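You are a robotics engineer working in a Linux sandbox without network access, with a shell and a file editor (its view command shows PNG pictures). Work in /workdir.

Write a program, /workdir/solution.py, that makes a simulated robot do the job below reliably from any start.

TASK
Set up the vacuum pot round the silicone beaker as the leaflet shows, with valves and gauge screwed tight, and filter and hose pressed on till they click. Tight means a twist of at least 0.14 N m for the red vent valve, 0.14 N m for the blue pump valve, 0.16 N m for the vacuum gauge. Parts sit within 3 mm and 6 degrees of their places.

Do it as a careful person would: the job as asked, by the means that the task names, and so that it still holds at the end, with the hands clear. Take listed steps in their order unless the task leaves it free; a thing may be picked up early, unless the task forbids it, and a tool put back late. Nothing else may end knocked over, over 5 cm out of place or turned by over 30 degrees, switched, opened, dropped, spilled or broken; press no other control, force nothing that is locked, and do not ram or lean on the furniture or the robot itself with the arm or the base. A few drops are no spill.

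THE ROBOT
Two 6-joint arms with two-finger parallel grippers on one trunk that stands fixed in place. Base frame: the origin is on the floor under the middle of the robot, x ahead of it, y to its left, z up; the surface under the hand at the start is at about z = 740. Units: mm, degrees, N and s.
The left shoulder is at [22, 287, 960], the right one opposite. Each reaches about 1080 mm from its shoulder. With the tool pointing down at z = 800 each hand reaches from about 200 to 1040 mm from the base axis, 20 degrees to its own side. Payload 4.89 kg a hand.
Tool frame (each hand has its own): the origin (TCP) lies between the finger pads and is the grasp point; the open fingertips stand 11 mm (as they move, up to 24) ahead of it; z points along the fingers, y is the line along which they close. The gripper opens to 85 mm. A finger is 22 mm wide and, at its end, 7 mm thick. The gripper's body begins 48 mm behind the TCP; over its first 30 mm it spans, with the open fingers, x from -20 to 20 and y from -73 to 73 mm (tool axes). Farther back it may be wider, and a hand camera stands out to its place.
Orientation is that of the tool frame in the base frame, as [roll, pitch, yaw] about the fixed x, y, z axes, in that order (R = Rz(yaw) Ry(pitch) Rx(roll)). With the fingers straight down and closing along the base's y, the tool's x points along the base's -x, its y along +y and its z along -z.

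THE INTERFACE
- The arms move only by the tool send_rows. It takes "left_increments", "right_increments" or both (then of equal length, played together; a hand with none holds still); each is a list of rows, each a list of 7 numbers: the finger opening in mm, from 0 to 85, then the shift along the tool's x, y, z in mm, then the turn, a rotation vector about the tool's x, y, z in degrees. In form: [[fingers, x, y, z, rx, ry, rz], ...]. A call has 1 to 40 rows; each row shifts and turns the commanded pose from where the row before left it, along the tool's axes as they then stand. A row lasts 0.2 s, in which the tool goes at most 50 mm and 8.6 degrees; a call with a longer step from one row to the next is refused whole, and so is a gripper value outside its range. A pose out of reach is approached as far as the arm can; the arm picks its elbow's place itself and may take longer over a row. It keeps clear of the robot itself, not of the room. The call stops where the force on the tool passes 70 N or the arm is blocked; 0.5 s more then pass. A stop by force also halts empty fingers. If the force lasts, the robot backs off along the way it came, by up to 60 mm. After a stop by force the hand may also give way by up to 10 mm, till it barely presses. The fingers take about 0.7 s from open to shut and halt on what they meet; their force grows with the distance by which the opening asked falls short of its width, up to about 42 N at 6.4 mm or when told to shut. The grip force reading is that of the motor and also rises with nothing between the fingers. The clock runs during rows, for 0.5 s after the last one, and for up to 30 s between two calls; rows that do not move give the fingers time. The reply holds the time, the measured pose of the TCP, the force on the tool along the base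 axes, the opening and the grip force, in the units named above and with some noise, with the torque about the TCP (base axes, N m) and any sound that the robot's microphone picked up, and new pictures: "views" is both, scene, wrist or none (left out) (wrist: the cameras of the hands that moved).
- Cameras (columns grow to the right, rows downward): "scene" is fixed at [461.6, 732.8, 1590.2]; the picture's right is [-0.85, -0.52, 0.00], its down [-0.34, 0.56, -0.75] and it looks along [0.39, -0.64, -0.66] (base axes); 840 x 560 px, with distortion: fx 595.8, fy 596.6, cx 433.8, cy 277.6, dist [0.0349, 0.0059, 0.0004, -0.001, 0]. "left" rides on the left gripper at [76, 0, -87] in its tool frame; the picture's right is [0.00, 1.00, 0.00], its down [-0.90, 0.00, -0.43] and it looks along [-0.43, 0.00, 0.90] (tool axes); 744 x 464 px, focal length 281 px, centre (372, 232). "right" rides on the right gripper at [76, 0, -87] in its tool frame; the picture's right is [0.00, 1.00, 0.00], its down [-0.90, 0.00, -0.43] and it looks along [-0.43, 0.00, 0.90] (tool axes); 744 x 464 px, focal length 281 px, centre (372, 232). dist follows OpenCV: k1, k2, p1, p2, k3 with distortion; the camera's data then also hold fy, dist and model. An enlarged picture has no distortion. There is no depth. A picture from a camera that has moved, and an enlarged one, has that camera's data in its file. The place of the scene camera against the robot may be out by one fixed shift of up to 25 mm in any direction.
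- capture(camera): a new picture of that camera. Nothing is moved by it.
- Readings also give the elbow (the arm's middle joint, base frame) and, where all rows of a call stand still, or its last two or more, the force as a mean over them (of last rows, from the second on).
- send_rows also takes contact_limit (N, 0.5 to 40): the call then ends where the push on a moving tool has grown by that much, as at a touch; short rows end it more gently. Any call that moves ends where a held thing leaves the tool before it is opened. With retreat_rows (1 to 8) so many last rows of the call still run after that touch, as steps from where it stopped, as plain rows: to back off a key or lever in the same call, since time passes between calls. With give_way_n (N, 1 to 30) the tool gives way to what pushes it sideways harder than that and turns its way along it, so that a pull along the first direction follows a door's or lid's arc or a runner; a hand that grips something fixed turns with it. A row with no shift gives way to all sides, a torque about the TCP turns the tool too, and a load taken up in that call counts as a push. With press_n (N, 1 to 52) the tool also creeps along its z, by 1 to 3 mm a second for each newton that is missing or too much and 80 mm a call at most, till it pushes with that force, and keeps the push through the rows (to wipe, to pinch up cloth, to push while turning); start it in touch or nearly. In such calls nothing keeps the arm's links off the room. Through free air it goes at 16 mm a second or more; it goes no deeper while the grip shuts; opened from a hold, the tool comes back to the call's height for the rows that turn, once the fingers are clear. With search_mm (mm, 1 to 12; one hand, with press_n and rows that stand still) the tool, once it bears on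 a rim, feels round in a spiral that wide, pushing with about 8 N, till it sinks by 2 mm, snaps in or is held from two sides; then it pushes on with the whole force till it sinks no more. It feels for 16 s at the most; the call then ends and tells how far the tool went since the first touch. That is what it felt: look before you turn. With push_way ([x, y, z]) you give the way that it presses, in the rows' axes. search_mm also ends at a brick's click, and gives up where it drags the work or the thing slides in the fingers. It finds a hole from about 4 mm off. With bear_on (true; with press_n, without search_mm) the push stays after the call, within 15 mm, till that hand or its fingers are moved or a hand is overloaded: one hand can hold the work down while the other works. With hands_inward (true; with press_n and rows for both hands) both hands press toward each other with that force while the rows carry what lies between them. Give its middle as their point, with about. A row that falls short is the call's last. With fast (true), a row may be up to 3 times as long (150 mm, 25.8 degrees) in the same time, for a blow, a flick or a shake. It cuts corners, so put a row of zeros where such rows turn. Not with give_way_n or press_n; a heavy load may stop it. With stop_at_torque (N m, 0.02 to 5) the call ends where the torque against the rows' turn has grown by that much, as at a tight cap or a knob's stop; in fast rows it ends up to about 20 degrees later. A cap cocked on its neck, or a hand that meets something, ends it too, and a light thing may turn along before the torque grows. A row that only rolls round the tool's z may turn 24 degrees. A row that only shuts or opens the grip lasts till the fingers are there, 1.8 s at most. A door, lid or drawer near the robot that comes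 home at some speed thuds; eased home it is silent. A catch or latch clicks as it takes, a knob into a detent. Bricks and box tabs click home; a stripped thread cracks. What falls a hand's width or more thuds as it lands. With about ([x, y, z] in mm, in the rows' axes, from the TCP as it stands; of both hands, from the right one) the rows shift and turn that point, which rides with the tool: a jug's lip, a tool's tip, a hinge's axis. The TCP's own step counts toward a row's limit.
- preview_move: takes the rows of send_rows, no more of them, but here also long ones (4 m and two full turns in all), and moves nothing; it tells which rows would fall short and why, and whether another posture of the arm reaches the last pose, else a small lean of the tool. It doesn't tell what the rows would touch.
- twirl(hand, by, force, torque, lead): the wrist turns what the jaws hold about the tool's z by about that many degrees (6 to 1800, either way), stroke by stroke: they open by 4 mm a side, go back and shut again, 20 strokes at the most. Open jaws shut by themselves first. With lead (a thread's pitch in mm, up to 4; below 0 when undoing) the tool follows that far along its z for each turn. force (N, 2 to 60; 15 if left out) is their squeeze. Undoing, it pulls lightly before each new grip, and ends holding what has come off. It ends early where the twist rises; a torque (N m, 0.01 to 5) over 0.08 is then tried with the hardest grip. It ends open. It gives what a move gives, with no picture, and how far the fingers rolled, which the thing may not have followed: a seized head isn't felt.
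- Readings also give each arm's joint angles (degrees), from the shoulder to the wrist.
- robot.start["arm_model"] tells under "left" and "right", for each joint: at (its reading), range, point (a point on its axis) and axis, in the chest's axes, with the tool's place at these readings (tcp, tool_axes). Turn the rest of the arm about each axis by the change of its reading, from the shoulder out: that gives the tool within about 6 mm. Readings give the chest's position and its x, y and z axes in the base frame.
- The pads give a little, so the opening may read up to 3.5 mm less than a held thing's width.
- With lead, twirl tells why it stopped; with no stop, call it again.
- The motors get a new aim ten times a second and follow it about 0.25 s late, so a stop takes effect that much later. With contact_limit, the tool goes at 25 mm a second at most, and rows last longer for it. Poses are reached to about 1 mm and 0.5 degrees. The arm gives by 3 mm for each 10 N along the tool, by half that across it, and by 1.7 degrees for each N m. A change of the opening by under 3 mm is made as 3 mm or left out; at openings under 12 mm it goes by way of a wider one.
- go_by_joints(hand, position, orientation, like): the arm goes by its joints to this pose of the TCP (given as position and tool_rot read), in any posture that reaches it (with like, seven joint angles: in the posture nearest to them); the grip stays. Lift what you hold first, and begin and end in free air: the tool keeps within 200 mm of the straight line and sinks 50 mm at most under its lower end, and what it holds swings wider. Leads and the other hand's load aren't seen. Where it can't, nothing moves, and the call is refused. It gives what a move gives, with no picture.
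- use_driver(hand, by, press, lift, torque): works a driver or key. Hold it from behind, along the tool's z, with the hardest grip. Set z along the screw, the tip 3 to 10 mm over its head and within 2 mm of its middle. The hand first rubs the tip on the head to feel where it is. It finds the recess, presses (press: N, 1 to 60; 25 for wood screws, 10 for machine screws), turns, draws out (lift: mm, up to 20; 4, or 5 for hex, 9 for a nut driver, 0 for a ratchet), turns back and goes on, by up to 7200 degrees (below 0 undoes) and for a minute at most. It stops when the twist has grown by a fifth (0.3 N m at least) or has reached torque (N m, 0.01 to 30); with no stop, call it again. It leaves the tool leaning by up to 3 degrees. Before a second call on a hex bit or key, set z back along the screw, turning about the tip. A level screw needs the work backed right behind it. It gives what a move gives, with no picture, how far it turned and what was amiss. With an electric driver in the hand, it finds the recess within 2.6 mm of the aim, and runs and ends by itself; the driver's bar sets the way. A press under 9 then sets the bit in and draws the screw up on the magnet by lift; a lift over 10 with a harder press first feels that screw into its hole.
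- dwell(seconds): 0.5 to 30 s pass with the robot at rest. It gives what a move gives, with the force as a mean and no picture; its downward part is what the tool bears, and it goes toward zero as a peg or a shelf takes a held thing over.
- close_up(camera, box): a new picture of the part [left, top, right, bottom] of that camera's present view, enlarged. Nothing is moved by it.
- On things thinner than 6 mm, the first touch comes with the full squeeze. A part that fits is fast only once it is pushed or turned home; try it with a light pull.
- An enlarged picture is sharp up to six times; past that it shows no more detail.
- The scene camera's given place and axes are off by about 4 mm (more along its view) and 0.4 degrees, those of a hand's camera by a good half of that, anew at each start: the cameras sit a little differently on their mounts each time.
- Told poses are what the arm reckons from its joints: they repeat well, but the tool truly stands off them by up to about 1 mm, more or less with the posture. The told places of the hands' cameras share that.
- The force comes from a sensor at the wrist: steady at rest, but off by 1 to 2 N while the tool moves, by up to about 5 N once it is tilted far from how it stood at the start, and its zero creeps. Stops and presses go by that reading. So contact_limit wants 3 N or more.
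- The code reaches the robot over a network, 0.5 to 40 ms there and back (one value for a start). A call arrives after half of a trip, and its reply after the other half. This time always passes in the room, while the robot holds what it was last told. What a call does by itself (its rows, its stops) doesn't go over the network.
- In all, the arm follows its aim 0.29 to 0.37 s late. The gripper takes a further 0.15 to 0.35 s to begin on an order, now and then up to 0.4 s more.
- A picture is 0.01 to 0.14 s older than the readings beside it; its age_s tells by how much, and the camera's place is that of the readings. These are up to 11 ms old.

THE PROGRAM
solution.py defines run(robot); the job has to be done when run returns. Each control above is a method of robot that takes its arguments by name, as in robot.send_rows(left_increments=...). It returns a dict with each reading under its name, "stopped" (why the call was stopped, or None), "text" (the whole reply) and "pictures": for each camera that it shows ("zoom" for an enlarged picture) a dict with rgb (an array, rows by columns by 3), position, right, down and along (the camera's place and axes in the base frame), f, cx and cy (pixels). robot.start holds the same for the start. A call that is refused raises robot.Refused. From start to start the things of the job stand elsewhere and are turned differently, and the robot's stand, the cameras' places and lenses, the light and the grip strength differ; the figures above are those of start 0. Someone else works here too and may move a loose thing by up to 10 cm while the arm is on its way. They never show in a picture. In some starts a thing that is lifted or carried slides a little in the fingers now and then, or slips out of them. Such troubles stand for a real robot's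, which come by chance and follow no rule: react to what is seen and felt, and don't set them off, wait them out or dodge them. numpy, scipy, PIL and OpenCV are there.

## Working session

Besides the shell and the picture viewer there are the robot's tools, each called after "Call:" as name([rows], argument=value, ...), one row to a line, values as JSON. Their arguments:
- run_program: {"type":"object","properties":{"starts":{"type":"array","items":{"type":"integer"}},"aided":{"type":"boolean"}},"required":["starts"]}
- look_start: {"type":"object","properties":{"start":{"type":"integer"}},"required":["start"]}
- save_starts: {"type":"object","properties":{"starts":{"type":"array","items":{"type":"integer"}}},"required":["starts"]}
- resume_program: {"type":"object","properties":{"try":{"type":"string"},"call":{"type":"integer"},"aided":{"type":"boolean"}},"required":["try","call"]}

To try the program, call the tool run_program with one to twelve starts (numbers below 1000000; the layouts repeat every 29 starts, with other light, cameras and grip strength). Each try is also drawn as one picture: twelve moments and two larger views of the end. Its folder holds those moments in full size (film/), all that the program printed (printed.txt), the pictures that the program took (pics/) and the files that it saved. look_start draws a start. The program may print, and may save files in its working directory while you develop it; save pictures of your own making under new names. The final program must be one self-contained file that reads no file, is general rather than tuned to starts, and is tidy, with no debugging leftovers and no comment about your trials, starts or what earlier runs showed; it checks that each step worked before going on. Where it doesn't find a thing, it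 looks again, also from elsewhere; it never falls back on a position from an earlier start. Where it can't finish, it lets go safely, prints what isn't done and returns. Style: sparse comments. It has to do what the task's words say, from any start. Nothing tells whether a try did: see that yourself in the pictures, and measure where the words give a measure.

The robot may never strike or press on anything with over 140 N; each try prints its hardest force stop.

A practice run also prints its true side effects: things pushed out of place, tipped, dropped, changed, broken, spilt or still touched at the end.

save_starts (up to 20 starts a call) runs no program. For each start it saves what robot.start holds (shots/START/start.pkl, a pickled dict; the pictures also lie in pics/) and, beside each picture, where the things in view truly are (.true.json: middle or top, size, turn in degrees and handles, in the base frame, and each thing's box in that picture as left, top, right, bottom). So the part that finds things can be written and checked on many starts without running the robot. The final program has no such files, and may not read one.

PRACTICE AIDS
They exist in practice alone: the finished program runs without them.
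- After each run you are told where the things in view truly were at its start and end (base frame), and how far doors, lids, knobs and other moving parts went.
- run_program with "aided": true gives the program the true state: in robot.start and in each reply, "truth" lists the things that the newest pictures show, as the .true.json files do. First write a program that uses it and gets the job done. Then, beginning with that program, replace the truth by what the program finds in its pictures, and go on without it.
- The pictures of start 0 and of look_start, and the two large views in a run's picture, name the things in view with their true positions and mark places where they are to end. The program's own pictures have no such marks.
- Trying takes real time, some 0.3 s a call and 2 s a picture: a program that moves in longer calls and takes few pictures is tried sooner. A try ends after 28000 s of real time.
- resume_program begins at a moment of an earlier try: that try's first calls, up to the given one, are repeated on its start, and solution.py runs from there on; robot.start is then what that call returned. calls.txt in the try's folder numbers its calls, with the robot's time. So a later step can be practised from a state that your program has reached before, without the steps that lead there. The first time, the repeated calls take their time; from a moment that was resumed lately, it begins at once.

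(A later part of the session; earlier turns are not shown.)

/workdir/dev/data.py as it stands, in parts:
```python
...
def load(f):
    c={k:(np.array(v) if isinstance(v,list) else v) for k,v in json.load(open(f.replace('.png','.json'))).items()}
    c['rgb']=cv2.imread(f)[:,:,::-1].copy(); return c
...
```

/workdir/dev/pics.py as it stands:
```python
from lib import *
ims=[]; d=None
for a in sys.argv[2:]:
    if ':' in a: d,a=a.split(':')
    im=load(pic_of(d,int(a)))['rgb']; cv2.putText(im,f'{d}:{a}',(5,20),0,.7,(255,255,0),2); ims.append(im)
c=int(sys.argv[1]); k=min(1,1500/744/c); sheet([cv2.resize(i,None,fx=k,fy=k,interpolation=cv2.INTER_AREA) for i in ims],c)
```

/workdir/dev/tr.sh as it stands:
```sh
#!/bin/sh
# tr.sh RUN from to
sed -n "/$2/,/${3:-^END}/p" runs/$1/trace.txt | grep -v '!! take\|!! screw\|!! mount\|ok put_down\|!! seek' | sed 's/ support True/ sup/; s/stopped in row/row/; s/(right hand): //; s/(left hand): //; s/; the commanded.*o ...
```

Call:
run_program(starts=[116,117,118,119,120,121,122,123,124,125,126,127], aided=true)

```text
start 116: the program ran to its end; ended at 992 s after 484 calls; force stops 0; side effects: none; picture: runs/040_start116/film.png
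truly, at the start (base frame, mm): vacuum pot middle [787.0, 30.0, 929.0], turned -93.0 degrees; silicone beaker middle [634.0, 115.0, 918.0], turned 71.0 degrees; rubber gasket middle [940.0, 270.0, 887.0], turned -90.0 degrees; acrylic lid middle [713.0, 384.0, 899.0], turned -22.0 degrees; red vent valve middle [940.0, -144.0, 891.0], turned 129.0 degrees; blue pump valve middle [616.0, -77.0, 891.0], turned -62.0 degrees; vacuum gauge middle [893.0, -247.0, 897.0], turned 138.0 degrees; air filter middle [719.0, -234.0, 887.0], turned 106.0 degrees; blue hose coupler middle [766.0, -228.0, 886.0], turned 166.0 degrees
truly, at the end (base frame, mm): vacuum pot middle [787.0, 30.0, 929.0], turned -93.0 degrees; silicone beaker middle [788.0, 30.0, 926.0], turned 75.0 degrees; rubber gasket middle [787.0, 29.0, 982.0], turned -91.0 degrees; acrylic lid middle [786.0, 28.0, 1005.0], turned -95.0 degrees; red vent valve middle [791.0, 88.0, 1029.0], turned -167.0 degrees; blue pump valve middle [781.0, -32.0, 1029.0], turned -160.0 degrees; vacuum gauge middle [786.0, 28.0, 1038.0], turned 148.0 degrees; air filter middle [791.0, 88.0, 1059.0], turned 65.0 degrees; blue hose coupler middle [786.0, -31.0, 1059.0], turned -86.0 degrees
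beaker: the beaker has moved
lid: the left arm stopped: stopped in row 15 (left hand): the held thing left the tool; the commanded pose is now the measured one
red valve: the red valve now lies where it is easier to take
filter: the filter now lies where it is easier to take
filter: no clear way for the left arm
filter: no clear way for the left arm

start 117: the program ran to its end; ended at 885 s after 436 calls; force stops 0; side effects: none; picture: runs/040_start117/film.png
truly, at the start (base frame, mm): vacuum pot middle [652.0, 29.0, 929.0], turned -94.0 degrees; silicone beaker middle [695.0, -183.0, 918.0], turned 8.0 degrees; rubber gasket middle [880.0, 325.0, 887.0], turned -91.0 degrees; acrylic lid middle [667.0, 313.0, 899.0], turned -97.0 degrees; red vent valve middle [735.0, -248.0, 891.0], turned 177.0 degrees; blue pump valve middle [598.0, -200.0, 891.0], turned 153.0 degrees; vacuum gauge middle [929.0, -165.0, 897.0], turned -57.0 degrees; air filter middle [872.0, -280.0, 887.0], turned -145.0 degrees; blue hose coupler middle [858.0, -42.0, 896.0], turned -10.0 degrees; gauge block middle [805.0, -170.0, 885.0], turned -90.0 degrees
truly, at the end (base frame, mm): vacuum pot middle [652.0, 29.0, 929.0], turned -94.0 degrees; silicone beaker middle [652.0, 29.0, 926.0], turned 8.0 degrees; rubber gasket middle [652.0, 28.0, 982.0], turned -92.0 degrees; acrylic lid middle [651.0, 27.0, 1005.0], turned -92.0 degrees; red vent valve middle [653.0, 86.0, 1029.0], turned 175.0 degrees; blue pump valve middle [649.0, -33.0, 1029.0], turned -173.0 degrees; vacuum gauge middle [651.0, 27.0, 1038.0], turned -66.0 degrees; air filter middle [653.0, 86.0, 1059.0], turned 166.0 degrees; blue hose coupler middle [653.0, -31.0, 1059.0], turned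 -63.0 degrees
beaker: the beaker has moved
red valve: the red valve now lies where it is easier to take

start 118: the program ran to its end; ended at 1061 s after 522 calls; force stops 0; side effects: none; picture: runs/040_start118/film.png
truly, at the start (base frame, mm): vacuum pot middle [792.0, 34.0, 929.0], turned -90.0 degrees; silicone beaker middle [638.0, -177.0, 918.0], turned -96.0 degrees; rubber gasket middle [940.0, 270.0, 887.0], turned -90.0 degrees; acrylic lid middle [707.0, 338.0, 899.0], turned -145.0 degrees; red vent valve middle [712.0, -257.0, 891.0], turned -87.0 degrees; blue pump valve middle [978.0, -198.0, 891.0], turned 176.0 degrees; vacuum gauge middle [654.0, 24.0, 897.0], turned -105.0 degrees; air filter middle [633.0, -60.0, 887.0], turned -108.0 degrees; blue hose coupler middle [814.0, -261.0, 887.0], turned -135.0 degrees
truly, at the end (base frame, mm): vacuum pot middle [792.0, 34.0, 929.0], turned -90.0 degrees; silicone beaker middle [792.0, 33.0, 926.0], turned -92.0 degrees; rubber gasket middle [792.0, 34.0, 982.0], turned -90.0 degrees; acrylic lid middle [790.0, 34.0, 1005.0], turned -88.0 degrees; red vent valve middle [788.0, 94.0, 1029.0], turned -96.0 degrees; blue pump valve middle [792.0, -26.0, 1029.0], turned 108.0 degrees; vacuum gauge middle [790.0, 34.0, 1038.0], turned -93.0 degrees; air filter middle [788.0, 94.0, 1059.0], turned 166.0 degrees; blue hose coupler middle [797.0, -28.0, 1059.0], turned -108.0 degrees
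beaker: the beaker is gone from its place
blue valve: the blue valve now lies where it is easier to take
blue valve: the blue valve has moved
blue valve: something is in the fingers' way
blue valve: the blue valve now lies where it is easier to take
gauge: the gauge doesn't sit right

start 119: the program ran to its end; ended at 217 s after 181 calls; force stops 0; side effects: none; picture: runs/040_start119/film.png
truly, at the start (base frame, mm): vacuum pot middle [735.0, 8.0, 929.0], turned -166.0 degrees; silicone beaker middle [652.0, -176.0, 918.0], turned -173.0 degrees; rubber gasket middle [935.0, 290.0, 887.0], turned -87.0 degrees; acrylic lid middle [704.0, 305.0, 899.0], turned 1.0 degrees; red vent valve middle [648.0, -256.0, 891.0], turned 167.0 degrees; blue pump valve middle [1023.0, -74.0, 891.0], turned 129.0 degrees; vacuum gauge middle [751.0, -223.0, 897.0], turned 124.0 degrees; air filter middle [892.0, -251.0, 887.0], turned 157.0 degrees; blue hose coupler middle [922.0, -196.0, 887.0], turned 114.0 degrees; gauge block middle [855.0, -170.0, 885.0], turned -90.0 degrees
truly, at the end (base frame, mm): vacuum pot middle [735.0, 8.0, 929.0], turned -166.0 degrees; silicone beaker middle [719.0, -22.0, 926.0], turned 171.0 degrees; rubber gasket middle [935.0, 290.0, 887.0], turned -87.0 degrees; acrylic lid middle [704.0, 305.0, 899.0], turned 1.0 degrees; red vent valve middle [648.0, -256.0, 891.0], turned 167.0 degrees; blue pump valve middle [1023.0, -74.0, 891.0], turned 129.0 degrees; vacuum gauge middle [751.0, -223.0, 897.0], turned 124.0 degrees; air filter middle [892.0, -251.0, 887.0], turned 157.0 degrees; blue hose coupler middle [922.0, -196.0, 887.0], turned 114.0 degrees
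beaker: the right arm stopped: stopped in row 20 (right hand): the held thing left the tool; the commanded pose is now the measured one
beaker: no way to take the beaker
beaker: the beaker is gone from its place
beaker: no way to take the beaker
beaker: no way to take the beaker
beaker: the beaker is gone from its place
beaker: no way to take the beaker
beaker: no way to take the beaker
Stopped, as no way to take the beaker. Not done: beaker, gasket, lid, red valve, blue valve, gauge, filter, coupler.

start 120: the program ran to its end; ended at 976 s after 449 calls; force stops 0; side effects: none; picture: runs/040_start120/film.png
truly, at the start (base frame, mm): vacuum pot middle [743.0, 59.0, 929.0], turned -94.0 degrees; silicone beaker middle [584.0, -144.0, 918.0], turned -142.0 degrees; rubber gasket middle [890.0, 320.0, 887.0], turned -90.0 degrees; acrylic lid middle [668.0, 437.0, 899.0], turned 98.0 degrees; red vent valve middle [756.0, -207.0, 891.0], turned 160.0 degrees; blue pump valve middle [604.0, -2.0, 891.0], turned -78.0 degrees; vacuum gauge middle [922.0, -97.0, 897.0], turned 26.0 degrees; air filter middle [673.0, -194.0, 887.0], turned -94.0 degrees; blue hose coupler middle [672.0, -125.0, 887.0], turned 166.0 degrees
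truly, at the end (base frame, mm): vacuum pot middle [743.0, 59.0, 929.0], turned -94.0 degrees; silicone beaker middle [742.0, 57.0, 926.0], turned -146.0 degrees; rubber gasket middle [743.0, 58.0, 982.0], turned -92.0 degrees; acrylic lid middle [744.0, 59.0, 1005.0], turned -94.0 degrees; red vent valve middle [749.0, 119.0, 1029.0], turned -97.0 degrees; blue pump valve middle [739.0, -1.0, 1029.0], turned 45.0 degrees; vacuum gauge middle [744.0, 59.0, 1038.0], turned 51.0 degrees; air filter middle [749.0, 119.0, 1059.0], turned 44.0 degrees; blue hose coupler middle [743.0, -4.0, 1059.0], turned -134.0 degrees
blue valve: the blue valve now lies where it is easier to take
blue valve: the blue valve is gone from its place
filter: the filter has moved
coupler: the coupler has moved

start 121: the program ran to its end; ended at 921 s after 416 calls; force stops 0; side effects: none; picture: runs/040_start121/film.png
truly, at the start (base frame, mm): vacuum pot middle [655.0, 30.0, 929.0], turned -89.0 degrees; silicone beaker middle [809.0, -69.0, 918.0], turned 138.0 degrees; rubber gasket middle [859.0, 377.0, 887.0], turned 102.0 degrees; acrylic lid middle [624.0, 370.0, 899.0], turned 178.0 degrees; red vent valve middle [740.0, 212.0, 891.0], turned 131.0 degrees; blue pump valve middle [609.0, -211.0, 891.0], turned -152.0 degrees; vacuum gauge middle [941.0, -84.0, 897.0], turned 35.0 degrees; air filter middle [939.0, -186.0, 887.0], turned 69.0 degrees; blue hose coupler middle [827.0, 46.0, 887.0], turned 8.0 degrees
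truly, at the end (base frame, mm): vacuum pot middle [655.0, 30.0, 929.0], turned -89.0 degrees; silicone beaker middle [654.0, 31.0, 926.0], turned 138.0 degrees; rubber gasket middle [655.0, 29.0, 982.0], turned 103.0 degrees; acrylic lid middle [655.0, 29.0, 1005.0], turned -90.0 degrees; red vent valve middle [655.0, 89.0, 1029.0], turned 125.0 degrees; blue pump valve middle [654.0, -31.0, 1029.0], turned -160.0 degrees; vacuum gauge middle [655.0, 29.0, 1038.0], turned 74.0 degrees; air filter middle [655.0, 89.0, 1059.0], turned 165.0 degrees; blue hose coupler middle [659.0, -34.0, 1059.0], turned -127.0 degrees
filter: the filter now lies where it is easier to take

start 122: the program ran to its end; ended at 948 s after 449 calls; force stops 0; side effects: none; picture: runs/040_start122/film.png
truly, at the start (base frame, mm): vacuum pot middle [663.0, 104.0, 929.0], turned 179.0 degrees; silicone beaker middle [636.0, -45.0, 918.0], turned 35.0 degrees; rubber gasket middle [870.0, 353.0, 887.0], turned -88.0 degrees; acrylic lid middle [633.0, 329.0, 899.0], turned -26.0 degrees; red vent valve middle [604.0, -195.0, 891.0], turned -148.0 degrees; blue pump valve middle [538.0, -108.0, 891.0], turned -34.0 degrees; vacuum gauge middle [625.0, -127.0, 897.0], turned 7.0 degrees; air filter middle [766.0, -40.0, 887.0], turned 170.0 degrees; blue hose coupler middle [922.0, -41.0, 887.0], turned -12.0 degrees; gauge block middle [805.0, -120.0, 885.0], turned -90.0 degrees
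truly, at the end (base frame, mm): vacuum pot middle [663.0, 104.0, 929.0], turned 179.0 degrees; silicone beaker middle [662.0, 105.0, 926.0], turned 32.0 degrees; rubber gasket middle [664.0, 105.0, 982.0], turned -87.0 degrees; acrylic lid middle [663.0, 107.0, 1005.0], turned -1.0 degrees; red vent valve middle [603.0, 107.0, 1029.0], turned -97.0 degrees; blue pump valve middle [723.0, 106.0, 1029.0], turned -77.0 degrees; vacuum gauge middle [663.0, 107.0, 1038.0], turned 19.0 degrees; air filter middle [603.0, 107.0, 1059.0], turned -114.0 degrees; blue hose coupler middle [726.0, 110.0, 1059.0], turned -39.0 degrees
beaker: the beaker is gone from its place
blue valve: the blue valve doesn't show as it should in the fingers

start 123: the program ran to its end; ended at 936 s after 448 calls; force stops 0; side effects: none; picture: runs/040_start123/film.png
truly, at the start (base frame, mm): vacuum pot middle [651.0, 28.0, 929.0], turned 20.0 degrees; silicone beaker middle [713.0, -190.0, 918.0], turned -90.0 degrees; rubber gasket middle [890.0, 270.0, 887.0], turned -90.0 degrees; acrylic lid middle [665.0, 296.0, 899.0], turned -106.0 degrees; red vent valve middle [567.0, -266.0, 891.0], turned 140.0 degrees; blue pump valve middle [627.0, -174.0, 891.0], turned 82.0 degrees; vacuum gauge middle [965.0, -186.0, 897.0], turned 165.0 degrees; air filter middle [833.0, 29.0, 887.0], turned -142.0 degrees; blue hose coupler middle [842.0, -254.0, 887.0], turned -145.0 degrees; gauge block middle [805.0, -170.0, 885.0], turned -90.0 degrees
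truly, at the end (base frame, mm): vacuum pot middle [651.0, 28.0, 929.0], turned 20.0 degrees; silicone beaker middle [650.0, 28.0, 926.0], turned -90.0 degrees; rubber gasket middle [652.0, 28.0, 982.0], turned -88.0 degrees; acrylic lid middle [654.0, 28.0, 1005.0], turned 17.0 degrees; red vent valve middle [596.0, 11.0, 1029.0], turned -175.0 degrees; blue pump valve middle [711.0, 46.0, 1029.0], turned -174.0 degrees; vacuum gauge middle [654.0, 28.0, 1038.0], turned 140.0 degrees; air filter middle [596.0, 11.0, 1059.0], turned -149.0 degrees; blue hose coupler middle [716.0, 47.0, 1059.0], turned -82.0 degrees
filter: the filter now lies where it is easier to take

start 124: the program ran to its end; ended at 1377 s after 709 calls; force stops 0; side effects: none; picture: runs/040_start124/film.png
truly, at the start (base frame, mm): vacuum pot middle [812.0, 23.0, 929.0], turned -89.0 degrees; silicone beaker middle [611.0, -84.0, 918.0], turned -145.0 degrees; rubber gasket middle [927.0, 279.0, 887.0], turned -89.0 degrees; acrylic lid middle [707.0, 328.0, 899.0], turned -101.0 degrees; red vent valve middle [666.0, 157.0, 891.0], turned -99.0 degrees; blue pump valve middle [977.0, -171.0, 891.0], turned -138.0 degrees; vacuum gauge middle [670.0, 11.0, 897.0], turned 84.0 degrees; air filter middle [764.0, -223.0, 887.0], turned -88.0 degrees; blue hose coupler middle [780.0, -148.0, 887.0], turned -152.0 degrees; gauge block middle [855.0, -170.0, 885.0], turned -90.0 degrees
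truly, at the end (base frame, mm): vacuum pot middle [812.0, 23.0, 929.0], turned -90.0 degrees; silicone beaker middle [811.0, 22.0, 926.0], turned -146.0 degrees; rubber gasket middle [812.0, 23.0, 982.0], turned -87.0 degrees; acrylic lid middle [810.0, 23.0, 1005.0], turned -86.0 degrees; red vent valve middle [806.0, 83.0, 1029.0], turned -61.0 degrees; blue pump valve middle [814.0, -37.0, 1029.0], turned -168.0 degrees; vacuum gauge middle [810.0, 23.0, 1038.0], turned 99.0 degrees; air filter middle [806.0, 83.0, 1059.0], turned 164.0 degrees; blue hose coupler middle [819.0, -38.0, 1059.0], turned -103.0 degrees
red valve: the left arm stopped: stopped in row 32 (left hand): the held thing left the tool; the commanded pose is now the measured one
blue valve: the blue valve now lies where it is easier to take
gauge: the gauge doesn't sit right
coupler: the coupler now lies where it is easier to take
coupler: the coupler now lies where it is easier to take

start 125: the program ran to its end; ended at 992 s after 453 calls; force stops 0; side effects: none; picture: runs/040_start125/film.png
truly, at the start (base frame, mm): vacuum pot middle [775.0, 30.0, 929.0], turned -90.0 degrees; silicone beaker middle [641.0, -236.0, 918.0], turned 56.0 degrees; rubber gasket middle [935.0, 277.0, 887.0], turned -87.0 degrees; acrylic lid middle [688.0, 327.0, 899.0], turned 116.0 degrees; red vent valve middle [786.0, -186.0, 891.0], turned -151.0 degrees; blue pump valve middle [654.0, -43.0, 891.0], turned -99.0 degrees; vacuum gauge middle [716.0, -134.0, 897.0], turned -67.0 degrees; air filter middle [775.0, -117.0, 887.0], turned 101.0 degrees; blue hose coupler middle [753.0, -252.0, 887.0], turned 61.0 degrees; gauge block middle [855.0, -170.0, 885.0], turned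 -90.0 degrees
truly, at the end (base frame, mm): vacuum pot middle [775.0, 30.0, 929.0], turned -90.0 degrees; silicone beaker middle [774.0, 29.0, 926.0], turned 56.0 degrees; rubber gasket middle [776.0, 29.0, 982.0], turned -87.0 degrees; acrylic lid middle [777.0, 28.0, 1005.0], turned -91.0 degrees; red vent valve middle [778.0, 88.0, 1029.0], turned -172.0 degrees; blue pump valve middle [775.0, -32.0, 1029.0], turned -117.0 degrees; vacuum gauge middle [777.0, 28.0, 1038.0], turned -57.0 degrees; air filter middle [778.0, 88.0, 1059.0], turned 74.0 degrees; blue hose coupler middle [771.0, -36.0, 1059.0], turned 133.0 degrees
blue valve: the blue valve now lies where it is easier to take
filter: the filter now lies where it is easier to take

start 126: the program ran to its end; ended at 550 s after 279 calls; force stops 0; side effects: none; picture: runs/040_start126/film.png
truly, at the start (base frame, mm): vacuum pot middle [687.0, 171.0, 929.0], turned 71.0 degrees; silicone beaker middle [999.0, -142.0, 918.0], turned 154.0 degrees; rubber gasket middle [930.0, 324.0, 887.0], turned -86.0 degrees; acrylic lid middle [704.0, 437.0, 899.0], turned 85.0 degrees; red vent valve middle [688.0, -221.0, 891.0], turned -48.0 degrees; blue pump valve middle [861.0, 32.0, 892.0], turned -130.0 degrees; vacuum gauge middle [711.0, -55.0, 897.0], turned 149.0 degrees; air filter middle [634.0, -42.0, 887.0], turned -172.0 degrees; blue hose coupler middle [876.0, -204.0, 887.0], turned -46.0 degrees
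truly, at the end (base frame, mm): vacuum pot middle [687.0, 171.0, 929.0], turned 71.0 degrees; silicone beaker middle [687.0, 172.0, 926.0], turned 165.0 degrees; rubber gasket middle [687.0, 172.0, 982.0], turned -89.0 degrees; acrylic lid middle [686.0, 174.0, 1005.0], turned -109.0 degrees; red vent valve middle [705.0, 231.0, 1029.0], turned -96.0 degrees; blue pump valve middle [804.0, -123.0, 891.0], turned 36.0 degrees; vacuum gauge middle [711.0, -55.0, 897.0], turned 149.0 degrees; air filter middle [634.0, -42.0, 887.0], turned -172.0 degrees; blue hose coupler middle [876.0, -204.0, 887.0], turned -45.0 degrees
blue valve: the blue valve now lies where it is easier to take
blue valve: the blue valve has moved
blue valve: the blue valve has left the fingers
blue valve: something is in the fingers' way
blue valve: something is in the fingers' way
blue valve: something is in the fingers' way
blue valve: something is in the fingers' way
blue valve: the blue valve has moved
Stopped, as the blue valve has moved. Not done: blue valve, gauge, filter, coupler.

start 127: the program ran to its end; ended at 952 s after 483 calls; force stops 0; side effects: none; picture: runs/040_start127/film.png
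truly, at the start (base frame, mm): vacuum pot middle [670.0, 39.0, 929.0], turned 95.0 degrees; silicone beaker middle [666.0, -156.0, 918.0], turned 73.0 degrees; rubber gasket middle [890.0, 270.0, 887.0], turned -90.0 degrees; acrylic lid middle [642.0, 311.0, 899.0], turned 130.0 degrees; red vent valve middle [815.0, -259.0, 891.0], turned -173.0 degrees; blue pump valve middle [586.0, -250.0, 891.0], turned -177.0 degrees; vacuum gauge middle [933.0, -110.0, 897.0], turned -99.0 degrees; air filter middle [909.0, 11.0, 887.0], turned 92.0 degrees; blue hose coupler middle [890.0, -243.0, 887.0], turned 130.0 degrees; gauge block middle [805.0, -170.0, 885.0], turned -90.0 degrees
truly, at the end (base frame, mm): vacuum pot middle [670.0, 39.0, 929.0], turned 95.0 degrees; silicone beaker middle [670.0, 38.0, 926.0], turned 73.0 degrees; rubber gasket middle [671.0, 39.0, 982.0], turned -90.0 degrees; acrylic lid middle [672.0, 38.0, 1005.0], turned -83.0 degrees; red vent valve middle [665.0, 98.0, 1029.0], turned 177.0 degrees; blue pump valve middle [679.0, -21.0, 1029.0], turned -162.0 degrees; vacuum gauge middle [672.0, 38.0, 1038.0], turned -73.0 degrees; air filter middle [665.0, 98.0, 1059.0], turned -178.0 degrees; blue hose coupler middle [683.0, -24.0, 1059.0], turned -118.0 degrees
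red valve: the red valve has moved
red valve: the red valve now lies where it is easier to take
coupler: the coupler has met something on its way down
coupler: the coupler now lies where it is easier to take
```

```bash
cd /workdir; dev/tr.sh 040_start119 "PLAN beaker" | head -40; echo; dev/tr.sh 040_start126 "DONE red"
```

```text
[65 50] PLAN beaker right 0.7 w 55 72 pick lean 0 tw 120 hi place lean 0 tw 120 hi yaw 0
[68 67] locate 0.64 0.64 by [1. 0. 1.1] beaker [ 651.9 -176.5 878.8] yaw 0 TRUE [652, -176] 878.0 y-173 t0
[72 75] took 0.62 shown 0.61 [-0.1 0.3 0.4] 0.3 w 56.0 beaker [ 651.7 -176.8 878.7] yaw 0 TRUE [652, -176] 908.0 y-173 t0 F [-0.2 -0.8 -1.5]
[73 81] > right ['row 20 the held thing left the tool] F [-0.3 -0.6 -0.3] w 49.2
[73 81] !! put_on the right arm stopped: row 20 the held thing left the tool; the commanded pose is now the measured one
[102 101] ok seek None
[111 108] ok review None
[111 108] !! bring no way to take the beaker
[111 108] !! put_on no way to take the beaker
[121 114] ok review None
[121 114] PLAN beaker SHUNT [ 658. -154. 878.4] right 5.7 w 54 72 pick lean 45 tw -91 hi place lean 41 tw 179 lo yaw -1
[126 142] !! locate the beaker is gone from its place
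[126 142] !! put_on the beaker is gone from its place
[137 146] ok seek None
[137 146] !! bring no way to take the beaker
[137 146] !! put_on no way to take the beaker
[143 158] ok review None
[143 158] !! bring no way to take the beaker
[143 158] !! put_on no way to take the beaker
[155 167] ok review None
[155 167] PLAN beaker SHUNT [ 658. -154. 878.4] right 5.7 w 54 72 pick lean 45 tw -91 hi place lean 41 tw 179 lo yaw -1
[160 195] !! locate the beaker is gone from its place
[160 195] !! put_on the beaker is gone from its place
[171 200] ok seek None
[171 200] !! bring no way to take the beaker
[171 200] !! put_on no way to take the beaker
[179 211] ok review None
[179 211] !! bring no way to take the beaker
[179 211] !! put_on no way to take the beaker
[181 217] END cpu 116

[204 389] DONE red valve cpu 60
[204 389] PLAN blue valve SHUNT [ 694.3 -134.7 891. ] right 6.1 w 26.8 42 pick lean 30 tw 165 hi place lean 30 tw 120 hi yaw -60
[209 411] locate 0.73 0.74 by [-0.3 -0.9 -0.1] blue valve [859.8 31.5 890.9] yaw -15 tilt 89.7 TRUE [861, 32] 874.0 y-130 t85
[213 419] took 0.74 shown 0.74 [-0.1 0. 0. ] 0.1 w 26.2 blue valve [860.6 31.2 890.8] yaw -17 tilt 89.6 TRUE [860, 31] 904.0 y-129 t85 F [-0.8 0.2 -1.6]
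[216 425] held 0.78 [-0.1 0.3 0. ] 0.2 blue valve [ 708.1 -158.9 920.9] yaw -59 tilt 89.8 TRUE [708, -159] 904.0 y-171 t85
 [ 25.8 -249.1 -109.7]
[223 437] !! put_on the blue valve now lies where it is easier to take
[223 437] PLAN blue valve right 1.0 w 26.8 42 pick lean 45 tw -60 hi place lean 45 tw -180 lo yaw 0
[228 445] !! locate the blue valve has moved
[228 445] !! put_on the blue valve has moved
[228 445] PLAN blue valve right 1.1 w 26.8 42 pick lean 45 tw -49 hi place lean 45 tw 180 lo yaw 0
[231 450] locate 0.74 0.75 by [-0.4 -0.2 -0.2] blue valve [ 781.4 -149.4 890.7] yaw -50 tilt 89.8 TRUE [782, -150] 874.0 y-140 t90
[235 458] > right ['row 4 the held thing left the tool] F [ 1.3 1.4 -1.9] w 0.0
[235 458] !! put_on the blue valve has left the fingers
[239 461] ok seek None
[242 464] ok review None
[242 464] PLAN blue valve right 1.2 w 26.8 42 pick lean 45 tw -54 hi place lean 45 tw -180 lo yaw 0
[245 468] locate 0.80 0.80 by [-2.2 0.6 -0.3] blue valve [ 802.7 -122.2 890.1] yaw -53 tilt 89.8 TRUE [804, -123] 875.0 y36 t90
[246 472] > right ['row 14 touch'] F [ 1.2 1.7 -0.1] w 42.3
[247 473] !! reach something is in the fingers' way
[247 473] !! put_on something is in the fingers' way
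[250 476] ok review None
[250 476] PLAN blue valve right 1.2 w 26.8 42 pick lean 45 tw -54 lo place lean 45 tw -180 hi yaw 0
[253 485] locate 0.70 0.70 by [-4.4 4.3 0.3] blue valve [ 800.2 -118.4 890. ] yaw -53 tilt 90.3 TRUE [804, -123] 875.0 y36 t90
[254 488] > right ['row 14 touch'] F [ 1. 1.1 -0.2] w 42.0
[255 490] !! reach something is in the fingers' way
[255 490] !! put_on something is in the fingers' way
[258 498] ok review None
[258 498] PLAN blue valve right 1.8 w 26.8 42 pick lean 15 tw -54 lo place lean 76 tw -105 hi yaw 75
[261 507] locate 0.72 0.72 by [-2.5 0.3 -0.3] blue valve [ 802.3 -122.1 889.3] yaw -53 tilt 90.1 TRUE [804, -123] 875.0 y36 t90
[262 511] > right ['row 14 touch'] F [-0.6 0.3 -0.1] w 41.6
[263 512] !! reach something is in the fingers' way
[263 512] !! put_on something is in the fingers' way
[266 521] ok review None
[266 521] PLAN blue valve right 4.7 w 26.8 42 pick lean 45 tw -54 hi place lean 45 tw -180 lo yaw 0
[269 524] locate 0.82 0.82 by [-2.6 0.9 -0.1] blue valve [ 802.1 -122. 888.5] yaw -53 tilt 89.8 TRUE [804, -123] 875.0 y36 t90
[270 528] > right ['row 12 touch'] F [ 1.4 1.5 -0.5] w 42.0
[271 529] !! reach something is in the fingers' way
[271 529] !! put_on something is in the fingers' way
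[274 532] ok review None
[274 532] PLAN blue valve right 4.3 w 26.8 42 pick lean 45 tw -54 lo place lean 45 tw -180 hi yaw 0
[277 541] !! locate the blue valve has moved
[277 541] !! put_on the blue valve has moved
[279 550] END cpu 79
```

```bash
cd /workdir && python - <<'EOF'
import pickle
for s in (119,126):
    print(s,[m['call'] for m in pickle.load(open(f'/workdir/runs/040_start{s}/views.pkl','rb')) if m['call']>(70 if s==119 else 220)][:45])
EOF
rm -f v/a.png; python dev/pics.py 3 040_start119:76 040_start119:102 040_start119:126 040_start126:231 040_start126:242 040_start126:245
```

```text
119 [71, 76, 77, 78, 79, 80, 83, 84, 85, 86, 87, 88, 89, 90, 91, 94, 95, 96, 97, 98, 99, 100, 101, 102, 105, 106, 107, 108, 109, 110, 111, 114, 115, 116, 117, 118, 119, 120, 121, 124, 125, 126, 129, 130, 131]
126 [226, 227, 228, 231, 234, 238, 239, 242, 245, 250, 253, 258, 261, 266, 269, 274, 277]
```

View /workdir/v/a.png

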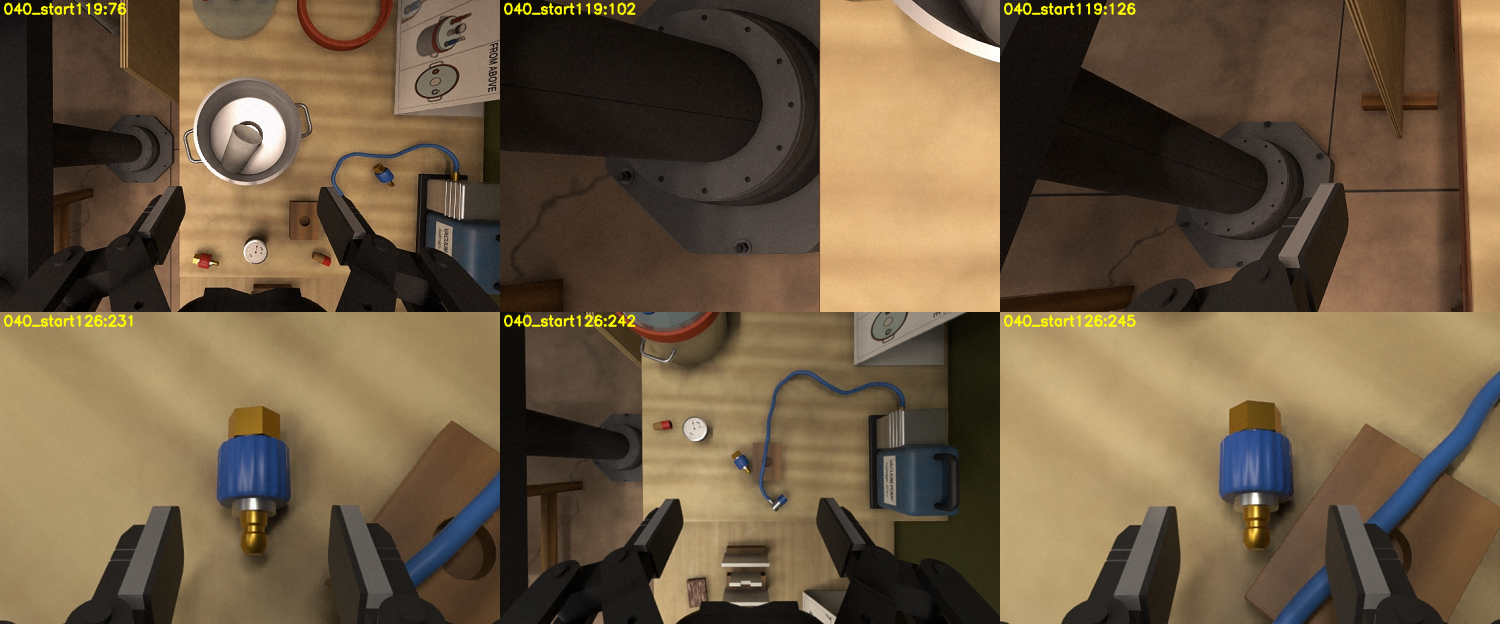

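```bash
cd /workdir && dev/tr.sh 040_start116 "DONE gauge" "DONE filter"; echo; dev/tr.sh 040_start118 "DONE red" "DONE gauge" | grep -v "stroke\|sup "; echo;  dev/tr.sh 040_start124 "DONE blue" | grep -v "stroke\|sup \|held"
```

```text
[391 785] DONE gauge cpu 83
[391 785] PLAN filter SHUNT [ 695.7 -144.8 887.4] right 7.0 w 36.0 52.0 pick lean 45 tw -164 lo place lean 45 tw -119 lo yaw 158
[396 803] locate 0.85 0.85 by [1.8 1.1 0.6] filter [ 721.4 -233. 887.9] yaw 105 tilt 90.0 TRUE [719, -234] 878.0 y106 t90
[400 811] took 0.77 shown 0.78 [-0. 0. -0.3] 0.1 w 36.0 filter [ 722. -233. 888.1] yaw 105 tilt 90.5 TRUE [719, -234] 908.0 y106 t91 F [-1. 1.7 1.2]
[403 815] held 0.86 [-0. 0. 0.1] 0.2 filter [ 679.4 -136. 917.8] yaw 151 tilt 90.0 TRUE [678, -138] 908.0 y135 t90
 [ -95.3 -232.4 -154.2]
[410 826] !! put_on the filter now lies where it is easier to take
[410 826] PLAN filter left 1.2 w 18.7 32 pick lean 45 tw 151 lo place lean 45 tw 75 hi yaw -105
[415 840] locate 0.79 0.79 by [-0.1 -4.9 0.5] filter [ 679.7 -141.1 888. ] yaw 152 tilt 90.5 TRUE [677, -140] 876.0 y-119 t90
[419 847] took 0.73 shown 0.73 [-0. 0. -0.] 0.0 w 18.8 filter [ 680.1 -140.3 888. ] yaw 151 tilt 90.7 TRUE [678, -140] 907.0 y-118 t90 F [ 2. -1.9 1.3]
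[423 861] held 0.65 [ 0.6 -1.1 0.5] 0.2 filter [ 789.6 88.5 1111.7] yaw -105 tilt 0.2 TRUE [791, 89] 1114.0 y66 t1
[423 861] sup 0.74 0.81 by [-1.2 -0.8 1.3] seat [ 790.1 87.1 1042.9] red valve [ 790.1 87.1 1003.2] yaw -1 TRUE [791, 88] 1002.0 y-167 t0
[427 866] held 0.76 [ 0.8 -1.1 0.6] 0.3 filter [ 790.7 86.6 1065.9] yaw -105 tilt 0.2 TRUE [792, 87] 1068.0 y66 t1
[427 866] sup 0.58 0.60 by [0.1 0. 0.1] seat [ 790.2 87.1 1042.9] red valve [ 790.2 87.1 1003.2] yaw -1 TRUE [791, 88] 1002.0 y-167 t0
 [ 6.6 -2.6 10.2] [-0.6 0.6 5.9]
[435 882] pushed False [-1. 0.8 -3.6] F [-1. -2. 13.]
[438 887] STROKE filter left 1 lean 0 tw -0 hi
[438 887] !! press no clear way for the left arm
[438 887] STROKE filter left 1 lean 0 tw -0 hi
[438 887] !! press no clear way for the left arm
[438 887] STROKE filter left 1 lean 12 tw 96 hi
[441 897] sup 0.67 0.56 by [ 0.5 -0.6 -0.3] seat [ 790.7 86.5 1042.6] red valve [ 790.7 86.5 1002.9] yaw -1 TRUE [791, 88] 1002.0 y-167 t0
[443 905] > left ['heard: snap'] F [ 1.5 -1.3 22.1] w 0.0
[444 908] ok press None
[444 908] DONE filter cpu 107

[226 387] DONE red valve cpu 62
[226 387] PLAN blue valve SHUNT [ 726. -189.3 891.5] right 6.8 w 54.0 70.0 pick lean 45 tw -171 lo place lean 45 tw -171 lo yaw -78
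[231 402] locate 0.67 0.67 by [-1.6 -0.4 0.3] blue valve [ 978.7 -197.8 891.7] yaw -81 tilt 90.3 TRUE [978, -198] 878.0 y176 t90
[235 410] took 0.66 shown 0.65 [-0.1 -0. 0. ] 0.2 w 53.0 blue valve [ 979.3 -198.5 892. ] yaw -82 tilt 90.9 TRUE [979, -198] 907.0 y8 t90 F [-1.3 0.1 -2. ]
[238 415] held 0.74 [ 0. -0. -0.] 0.3 blue valve [ 730.8 -216.3 921.3] yaw -81 tilt 89.6 TRUE [731, -216] 907.0 y31 t89
 [ -68.4 -164.4 -109.6]
[245 427] !! put_on the blue valve now lies where it is easier to take
[245 427] PLAN blue valve right 1.1 w 26.8 42 pick lean 45 tw -81 hi place lean 45 tw 180 lo yaw 0
[250 434] !! locate the blue valve has moved
[250 434] !! put_on the blue valve has moved
[250 434] PLAN blue valve right 1.1 w 26.8 42 pick lean 45 tw -81 hi place lean 45 tw 180 lo yaw 0
[253 437] locate 0.81 0.81 by [-0.4 -0.4 -0.3] blue valve [ 747.2 -213.5 890.9] yaw -81 tilt 89.3 TRUE [747, -213] 875.0 y9 t90
[254 440] > right ['row 13 touch'] F [-0.4 0.3 2.3] w 42.5
[255 441] !! reach something is in the fingers' way
[255 441] !! put_on something is in the fingers' way
[259 444] ok review None
[259 444] PLAN blue valve SHUNT [ 694.7 -113.2 891.2] left 6.8 w 54.0 70.0 pick lean 45 tw -173 hi place lean 45 tw -173 hi yaw -80
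[264 464] locate 0.89 0.89 by [-2.3 0.2 -0.3] blue valve [ 746.3 -213.4 889.9] yaw -81 tilt 89.0 TRUE [747, -213] 875.0 y9 t90
[268 472] took 0.88 shown 0.88 [ 0.1 -0. -0.1] 0.1 w 53.0 blue valve [ 746.7 -213.4 890. ] yaw -81 tilt 89.2 TRUE [746, -214] 905.0 y9 t90 F [ 0.6 0.7 -0.9]
[271 476] held 0.91 [0.1 0.1 0. ] 0.1 blue valve [ 698.5 -140. 921.3] yaw -83 tilt 89.3 TRUE [699, -140] 907.0 y7 t90
 [ -98.8 -88.9 -111.6]
[278 488] !! put_on the blue valve now lies where it is easier to take
[278 488] PLAN blue valve right 1.1 w 26.8 42 pick lean 45 tw -83 hi place lean 44 tw 180 lo yaw 0
[283 502] locate 0.80 0.80 by [ 1.1 -0.6 -0.4] blue valve [ 699.2 -140.6 890.9] yaw -83 tilt 88.6 TRUE [699, -141] 875.0 y7 t90
[287 509] took 0.80 shown 0.80 [-0. 0. 0.] 0.1 w 26.5 blue valve [ 698.9 -140.6 890.8] yaw -82 tilt 88.4 TRUE [699, -141] 905.0 y7 t90 F [ 0.7 -0.3 -0.8]
[291 522] held 0.59 [-0.2 -0.2 -0.3] 0.3 blue valve [ 793.7 -25.2 1071. ] yaw -0 tilt 0.1 TRUE [794, -26] 1071.0 y101 t2
[295 527] held 0.76 [-0.5 -0.3 -0.6] 0.2 blue valve [ 794.1 -25.2 1018.4] yaw -0 tilt 0.1 TRUE [795, -25] 1018.0 y101 t2
 [0.1 3.3 8.1] [-0.6 -0.3 4.6]
[302 540] STROKE blue valve right 31 lean 0 tw 120 hi
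[308 562] inspect 0.86 1.17 0.59 0.59 off [ 0.3 -0.2 3.8] blue valve [ 794.4 -27.1 1005.9] yaw 1 TRUE [794, -27] 1006.0 y101 t0
[337 661] > right ['row 12 the torque grew by the amount asked] F [1. 0. 1.2] w 26.5
[354 678] DONE blue valve cpu 96
[354 678] PLAN gauge left 1.4 w 46.6 62 pick lean 15 tw -150 hi place lean 15 tw -150 hi yaw 0
[360 704] locate 0.63 0.66 by [-0.3 -1.7 0.3] gauge [653.2 23.2 878.4] yaw 0 TRUE [654, 24] 878.0 y-105 t0
[364 712] took 0.57 shown 0.68 [ 0.3 -0.5 -2.1] 1.5 w 46.9 gauge [653.8 22.8 878.4] yaw 0 TRUE [654, 24] 907.0 y-105 t0 F [ 0.4 -0.5 -0.9]
[367 720] held 0.74 [-0.7 0.2 0.2] 0.7 gauge [ 791.5 33.4 1089. ] yaw 0 tilt 0.1 TRUE [792, 34] 1088.0 y-105 t0
[371 725] held 0.72 [-0.4 -0.2 -0.2] 0.3 gauge [ 791.1 32.1 1036.3] yaw 0 tilt 0.1 TRUE [791, 33] 1036.0 y-105 t0
 [ 1.7 -3.1 9.4] [ 0.1 -0.2 6.2]
[378 737] STROKE gauge left 31 lean 0 tw 128 hi
[384 751] !! inspect the gauge doesn't sit right
[384 751] PLAN gauge left 1.2 w 46.6 62 pick lean 15 tw 105 hi place lean 15 tw 105 hi yaw 0
[387 755] locate 0.68 0.68 by [0. 0.9 0.5] gauge [ 791.1 33.9 1026.5] yaw 0 TRUE [791, 33] 1023.0 y-105 t0
[391 763] took 0.75 shown 0.75 [-1.2 -0. 0.1] 1.7 w 46.2 gauge [ 791.2 33. 1026.5] yaw 0 TRUE [791, 34] 1053.0 y-105 t0 F [ 0.5 0. -1.5]
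[394 766] held 0.73 [ 0.2 -0.1 0.4] 0.5 gauge [ 790.9 32.5 1088.3] yaw 0 TRUE [791, 33] 1085.0 y-105 t0
[398 771] held 0.74 [0.1 0.1 0.5] 0.1 gauge [ 790.2 33.4 1035.2] yaw 0 TRUE [790, 33] 1032.0 y-105 t0
 [-3.3 -1. 11.5] [ 0. -0.3 8.3]
[405 783] STROKE gauge left 31 lean 0 tw 128 hi
[411 799] inspect 0.59 0.38 0.75 0.65 off [-0.9 2. 4.7] gauge [ 789.3 34.1 1024.4] yaw -0 TRUE [790, 33] 1023.0 y-105 t0
[440 896] > left ['row 12 the torque grew by the amount asked] F [ 1.5 0.1 -0.8] w 46.9
[451 907] DONE gauge cpu 111

[405 755] DONE blue valve cpu 73
[405 755] PLAN gauge left 1.4 w 46.6 62 pick lean 15 tw -165 hi place lean 15 tw -165 hi yaw 0
[410 769] locate 0.55 0.55 by [-0.2 0.9 0.1] gauge [668.3 10.5 878. ] yaw 0 TRUE [670, 11] 878.0 y84 t0
[414 778] took 0.54 shown 0.66 [ 0.4 0. -2.5] 1.1 w 46.8 gauge [668. 12.5 878. ] yaw 0 TRUE [670, 12] 908.0 y84 t0 F [-1.4 1.6 -1.4]
 [ 0.3 -3.8 8.2] [-0.2 0.1 4.6]
[428 803] STROKE gauge left 7 lean 12 tw 136 hi
[435 820] !! inspect the gauge doesn't sit right
[435 820] PLAN gauge left 1.2 w 46.6 62 pick lean 15 tw 120 hi place lean 15 tw 120 hi yaw 0
[438 824] locate 0.68 0.68 by [0. 0.3 0.5] gauge [ 811.1 20.4 1027. ] yaw -0 TRUE [811, 21] 1023.0 y87 t0
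[442 833] took 0.72 shown 0.72 [-1.2 -0. 0.4] 1.3 w 46.1 gauge [ 811. 20. 1026.9] yaw -0 TRUE [811, 21] 1053.0 y87 t0 F [ 0.6 -0.1 -0.7]
 [-3.3 -1.7 11.3] [ 0.3 -0.2 7.5]
[456 853] STROKE gauge left 7 lean 12 tw 136 hi
[462 860] inspect 0.66 0.00 0.71 0.70 off [-0.1 0.2 5.6] gauge [ 810.6 21.2 1025.1] yaw -0 TRUE [811, 22] 1023.0 y87 t0
[600 1118] > left ['row 3 the torque grew by the amount asked] F [1. 0.3 0.6] w 46.8
[613 1132] DONE gauge cpu 85
[613 1132] PLAN filter right 1.1 w 18.7 32 pick lean 45 tw -88 hi place lean 45 tw 165 lo yaw -15
[618 1141] locate 0.86 0.85 by [-0.9 -0.6 -0.1] filter [ 764.2 -222.3 887.4] yaw -88 tilt 89.9 TRUE [764, -223] 878.0 y-88 t90
[622 1148] took 0.77 shown 0.77 [-0. 0. -0.] 0.0 w 18.9 filter [ 764.5 -222.7 887.4] yaw -88 tilt 89.8 TRUE [764, -223] 908.0 y-4 t90 F [-1.7 -0.9 0.8]
 [ 2.2 6.7 13.9] [0.2 0.4 0.6]
[638 1186] > right ['heard: snap'] F [-2.7 1.1 17.9] w 18.9
[638 1186] pushed True [ 0.2 0.5 -0.9] F [-2.7 1.1 17.9]
[641 1191] DONE filter cpu 89
[641 1191] PLAN coupler SHUNT [ 737.6 -105.7 887.6] right 9.9 w 18.7 32 pick lean 0 tw -62 hi place lean 0 tw 28 hi yaw 118
[644 1225] locate 0.65 0.65 by [-1.1 -1.3 0.1] coupler [ 776. -150.3 887.6] yaw 118 tilt 90.6 TRUE [780, -148] 878.0 y-152 t90
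[648 1232] took 0.67 shown 0.67 [-0. 0. 0.] 0.0 w 18.9 coupler [ 776.1 -150. 887.5] yaw 118 tilt 90.5 TRUE [781, -147] 908.0 y-155 t90 F [-0.1 -0.8 -1.4]
 [ -76.6 -68.1 -154. ]
[658 1257] !! put_on the coupler now lies where it is easier to take
[662 1262] ok review None
[662 1262] PLAN coupler SHUNT [ 750.5 -156.3 887.8] right 9.7 w 35.3 51.3 pick lean 45 tw -156 lo place lean 45 tw -111 lo yaw 69
[665 1283] locate 0.68 0.68 by [-1.3 -1.4 0.5] coupler [ 685.4 -107.5 888. ] yaw 114 tilt 90.9 TRUE [690, -105] 877.0 y-156 t90
[669 1291] took 0.63 shown 0.62 [ 0. -0. 0.] 0.1 w 36.0 coupler [ 685. -108.5 887.9] yaw 114 tilt 90.7 TRUE [691, -105] 906.0 y-156 t90 F [-2.3 0.9 1.8]
 [ -63.6 -118.4 -153.5]
[679 1309] !! put_on the coupler now lies where it is easier to take
[682 1316] ok review None
[682 1316] PLAN coupler right 2.9 w 18.7 32 pick lean 30 tw 136 lo place lean 57 tw -83 hi yaw -11
[685 1326] locate 0.65 0.63 by [-0.1 -1.4 0.3] coupler [ 732.1 -155.3 886.7] yaw 138 tilt 87.4 TRUE [735, -150] 877.0 y-132 t90
[689 1333] took 0.77 shown 0.77 [-0.1 -0. -0.1] 0.2 w 18.9 coupler [ 731. -155.1 887. ] yaw 138 tilt 88.1 TRUE [735, -151] 906.0 y-132 t90 F [-0.7 0.5 -0.9]
 [-6.5 0.3 16. ] [-0.3 -1.1 9.1]
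[704 1368] > right ['heard: snap'] F [-0.8 1.3 23.1] w 18.9
[704 1368] pushed True [-0.6 -1.6 1. ] F [-0.8 1.3 23.1]
[707 1373] DONE coupler cpu 210
[709 1377] END cpu 210
```

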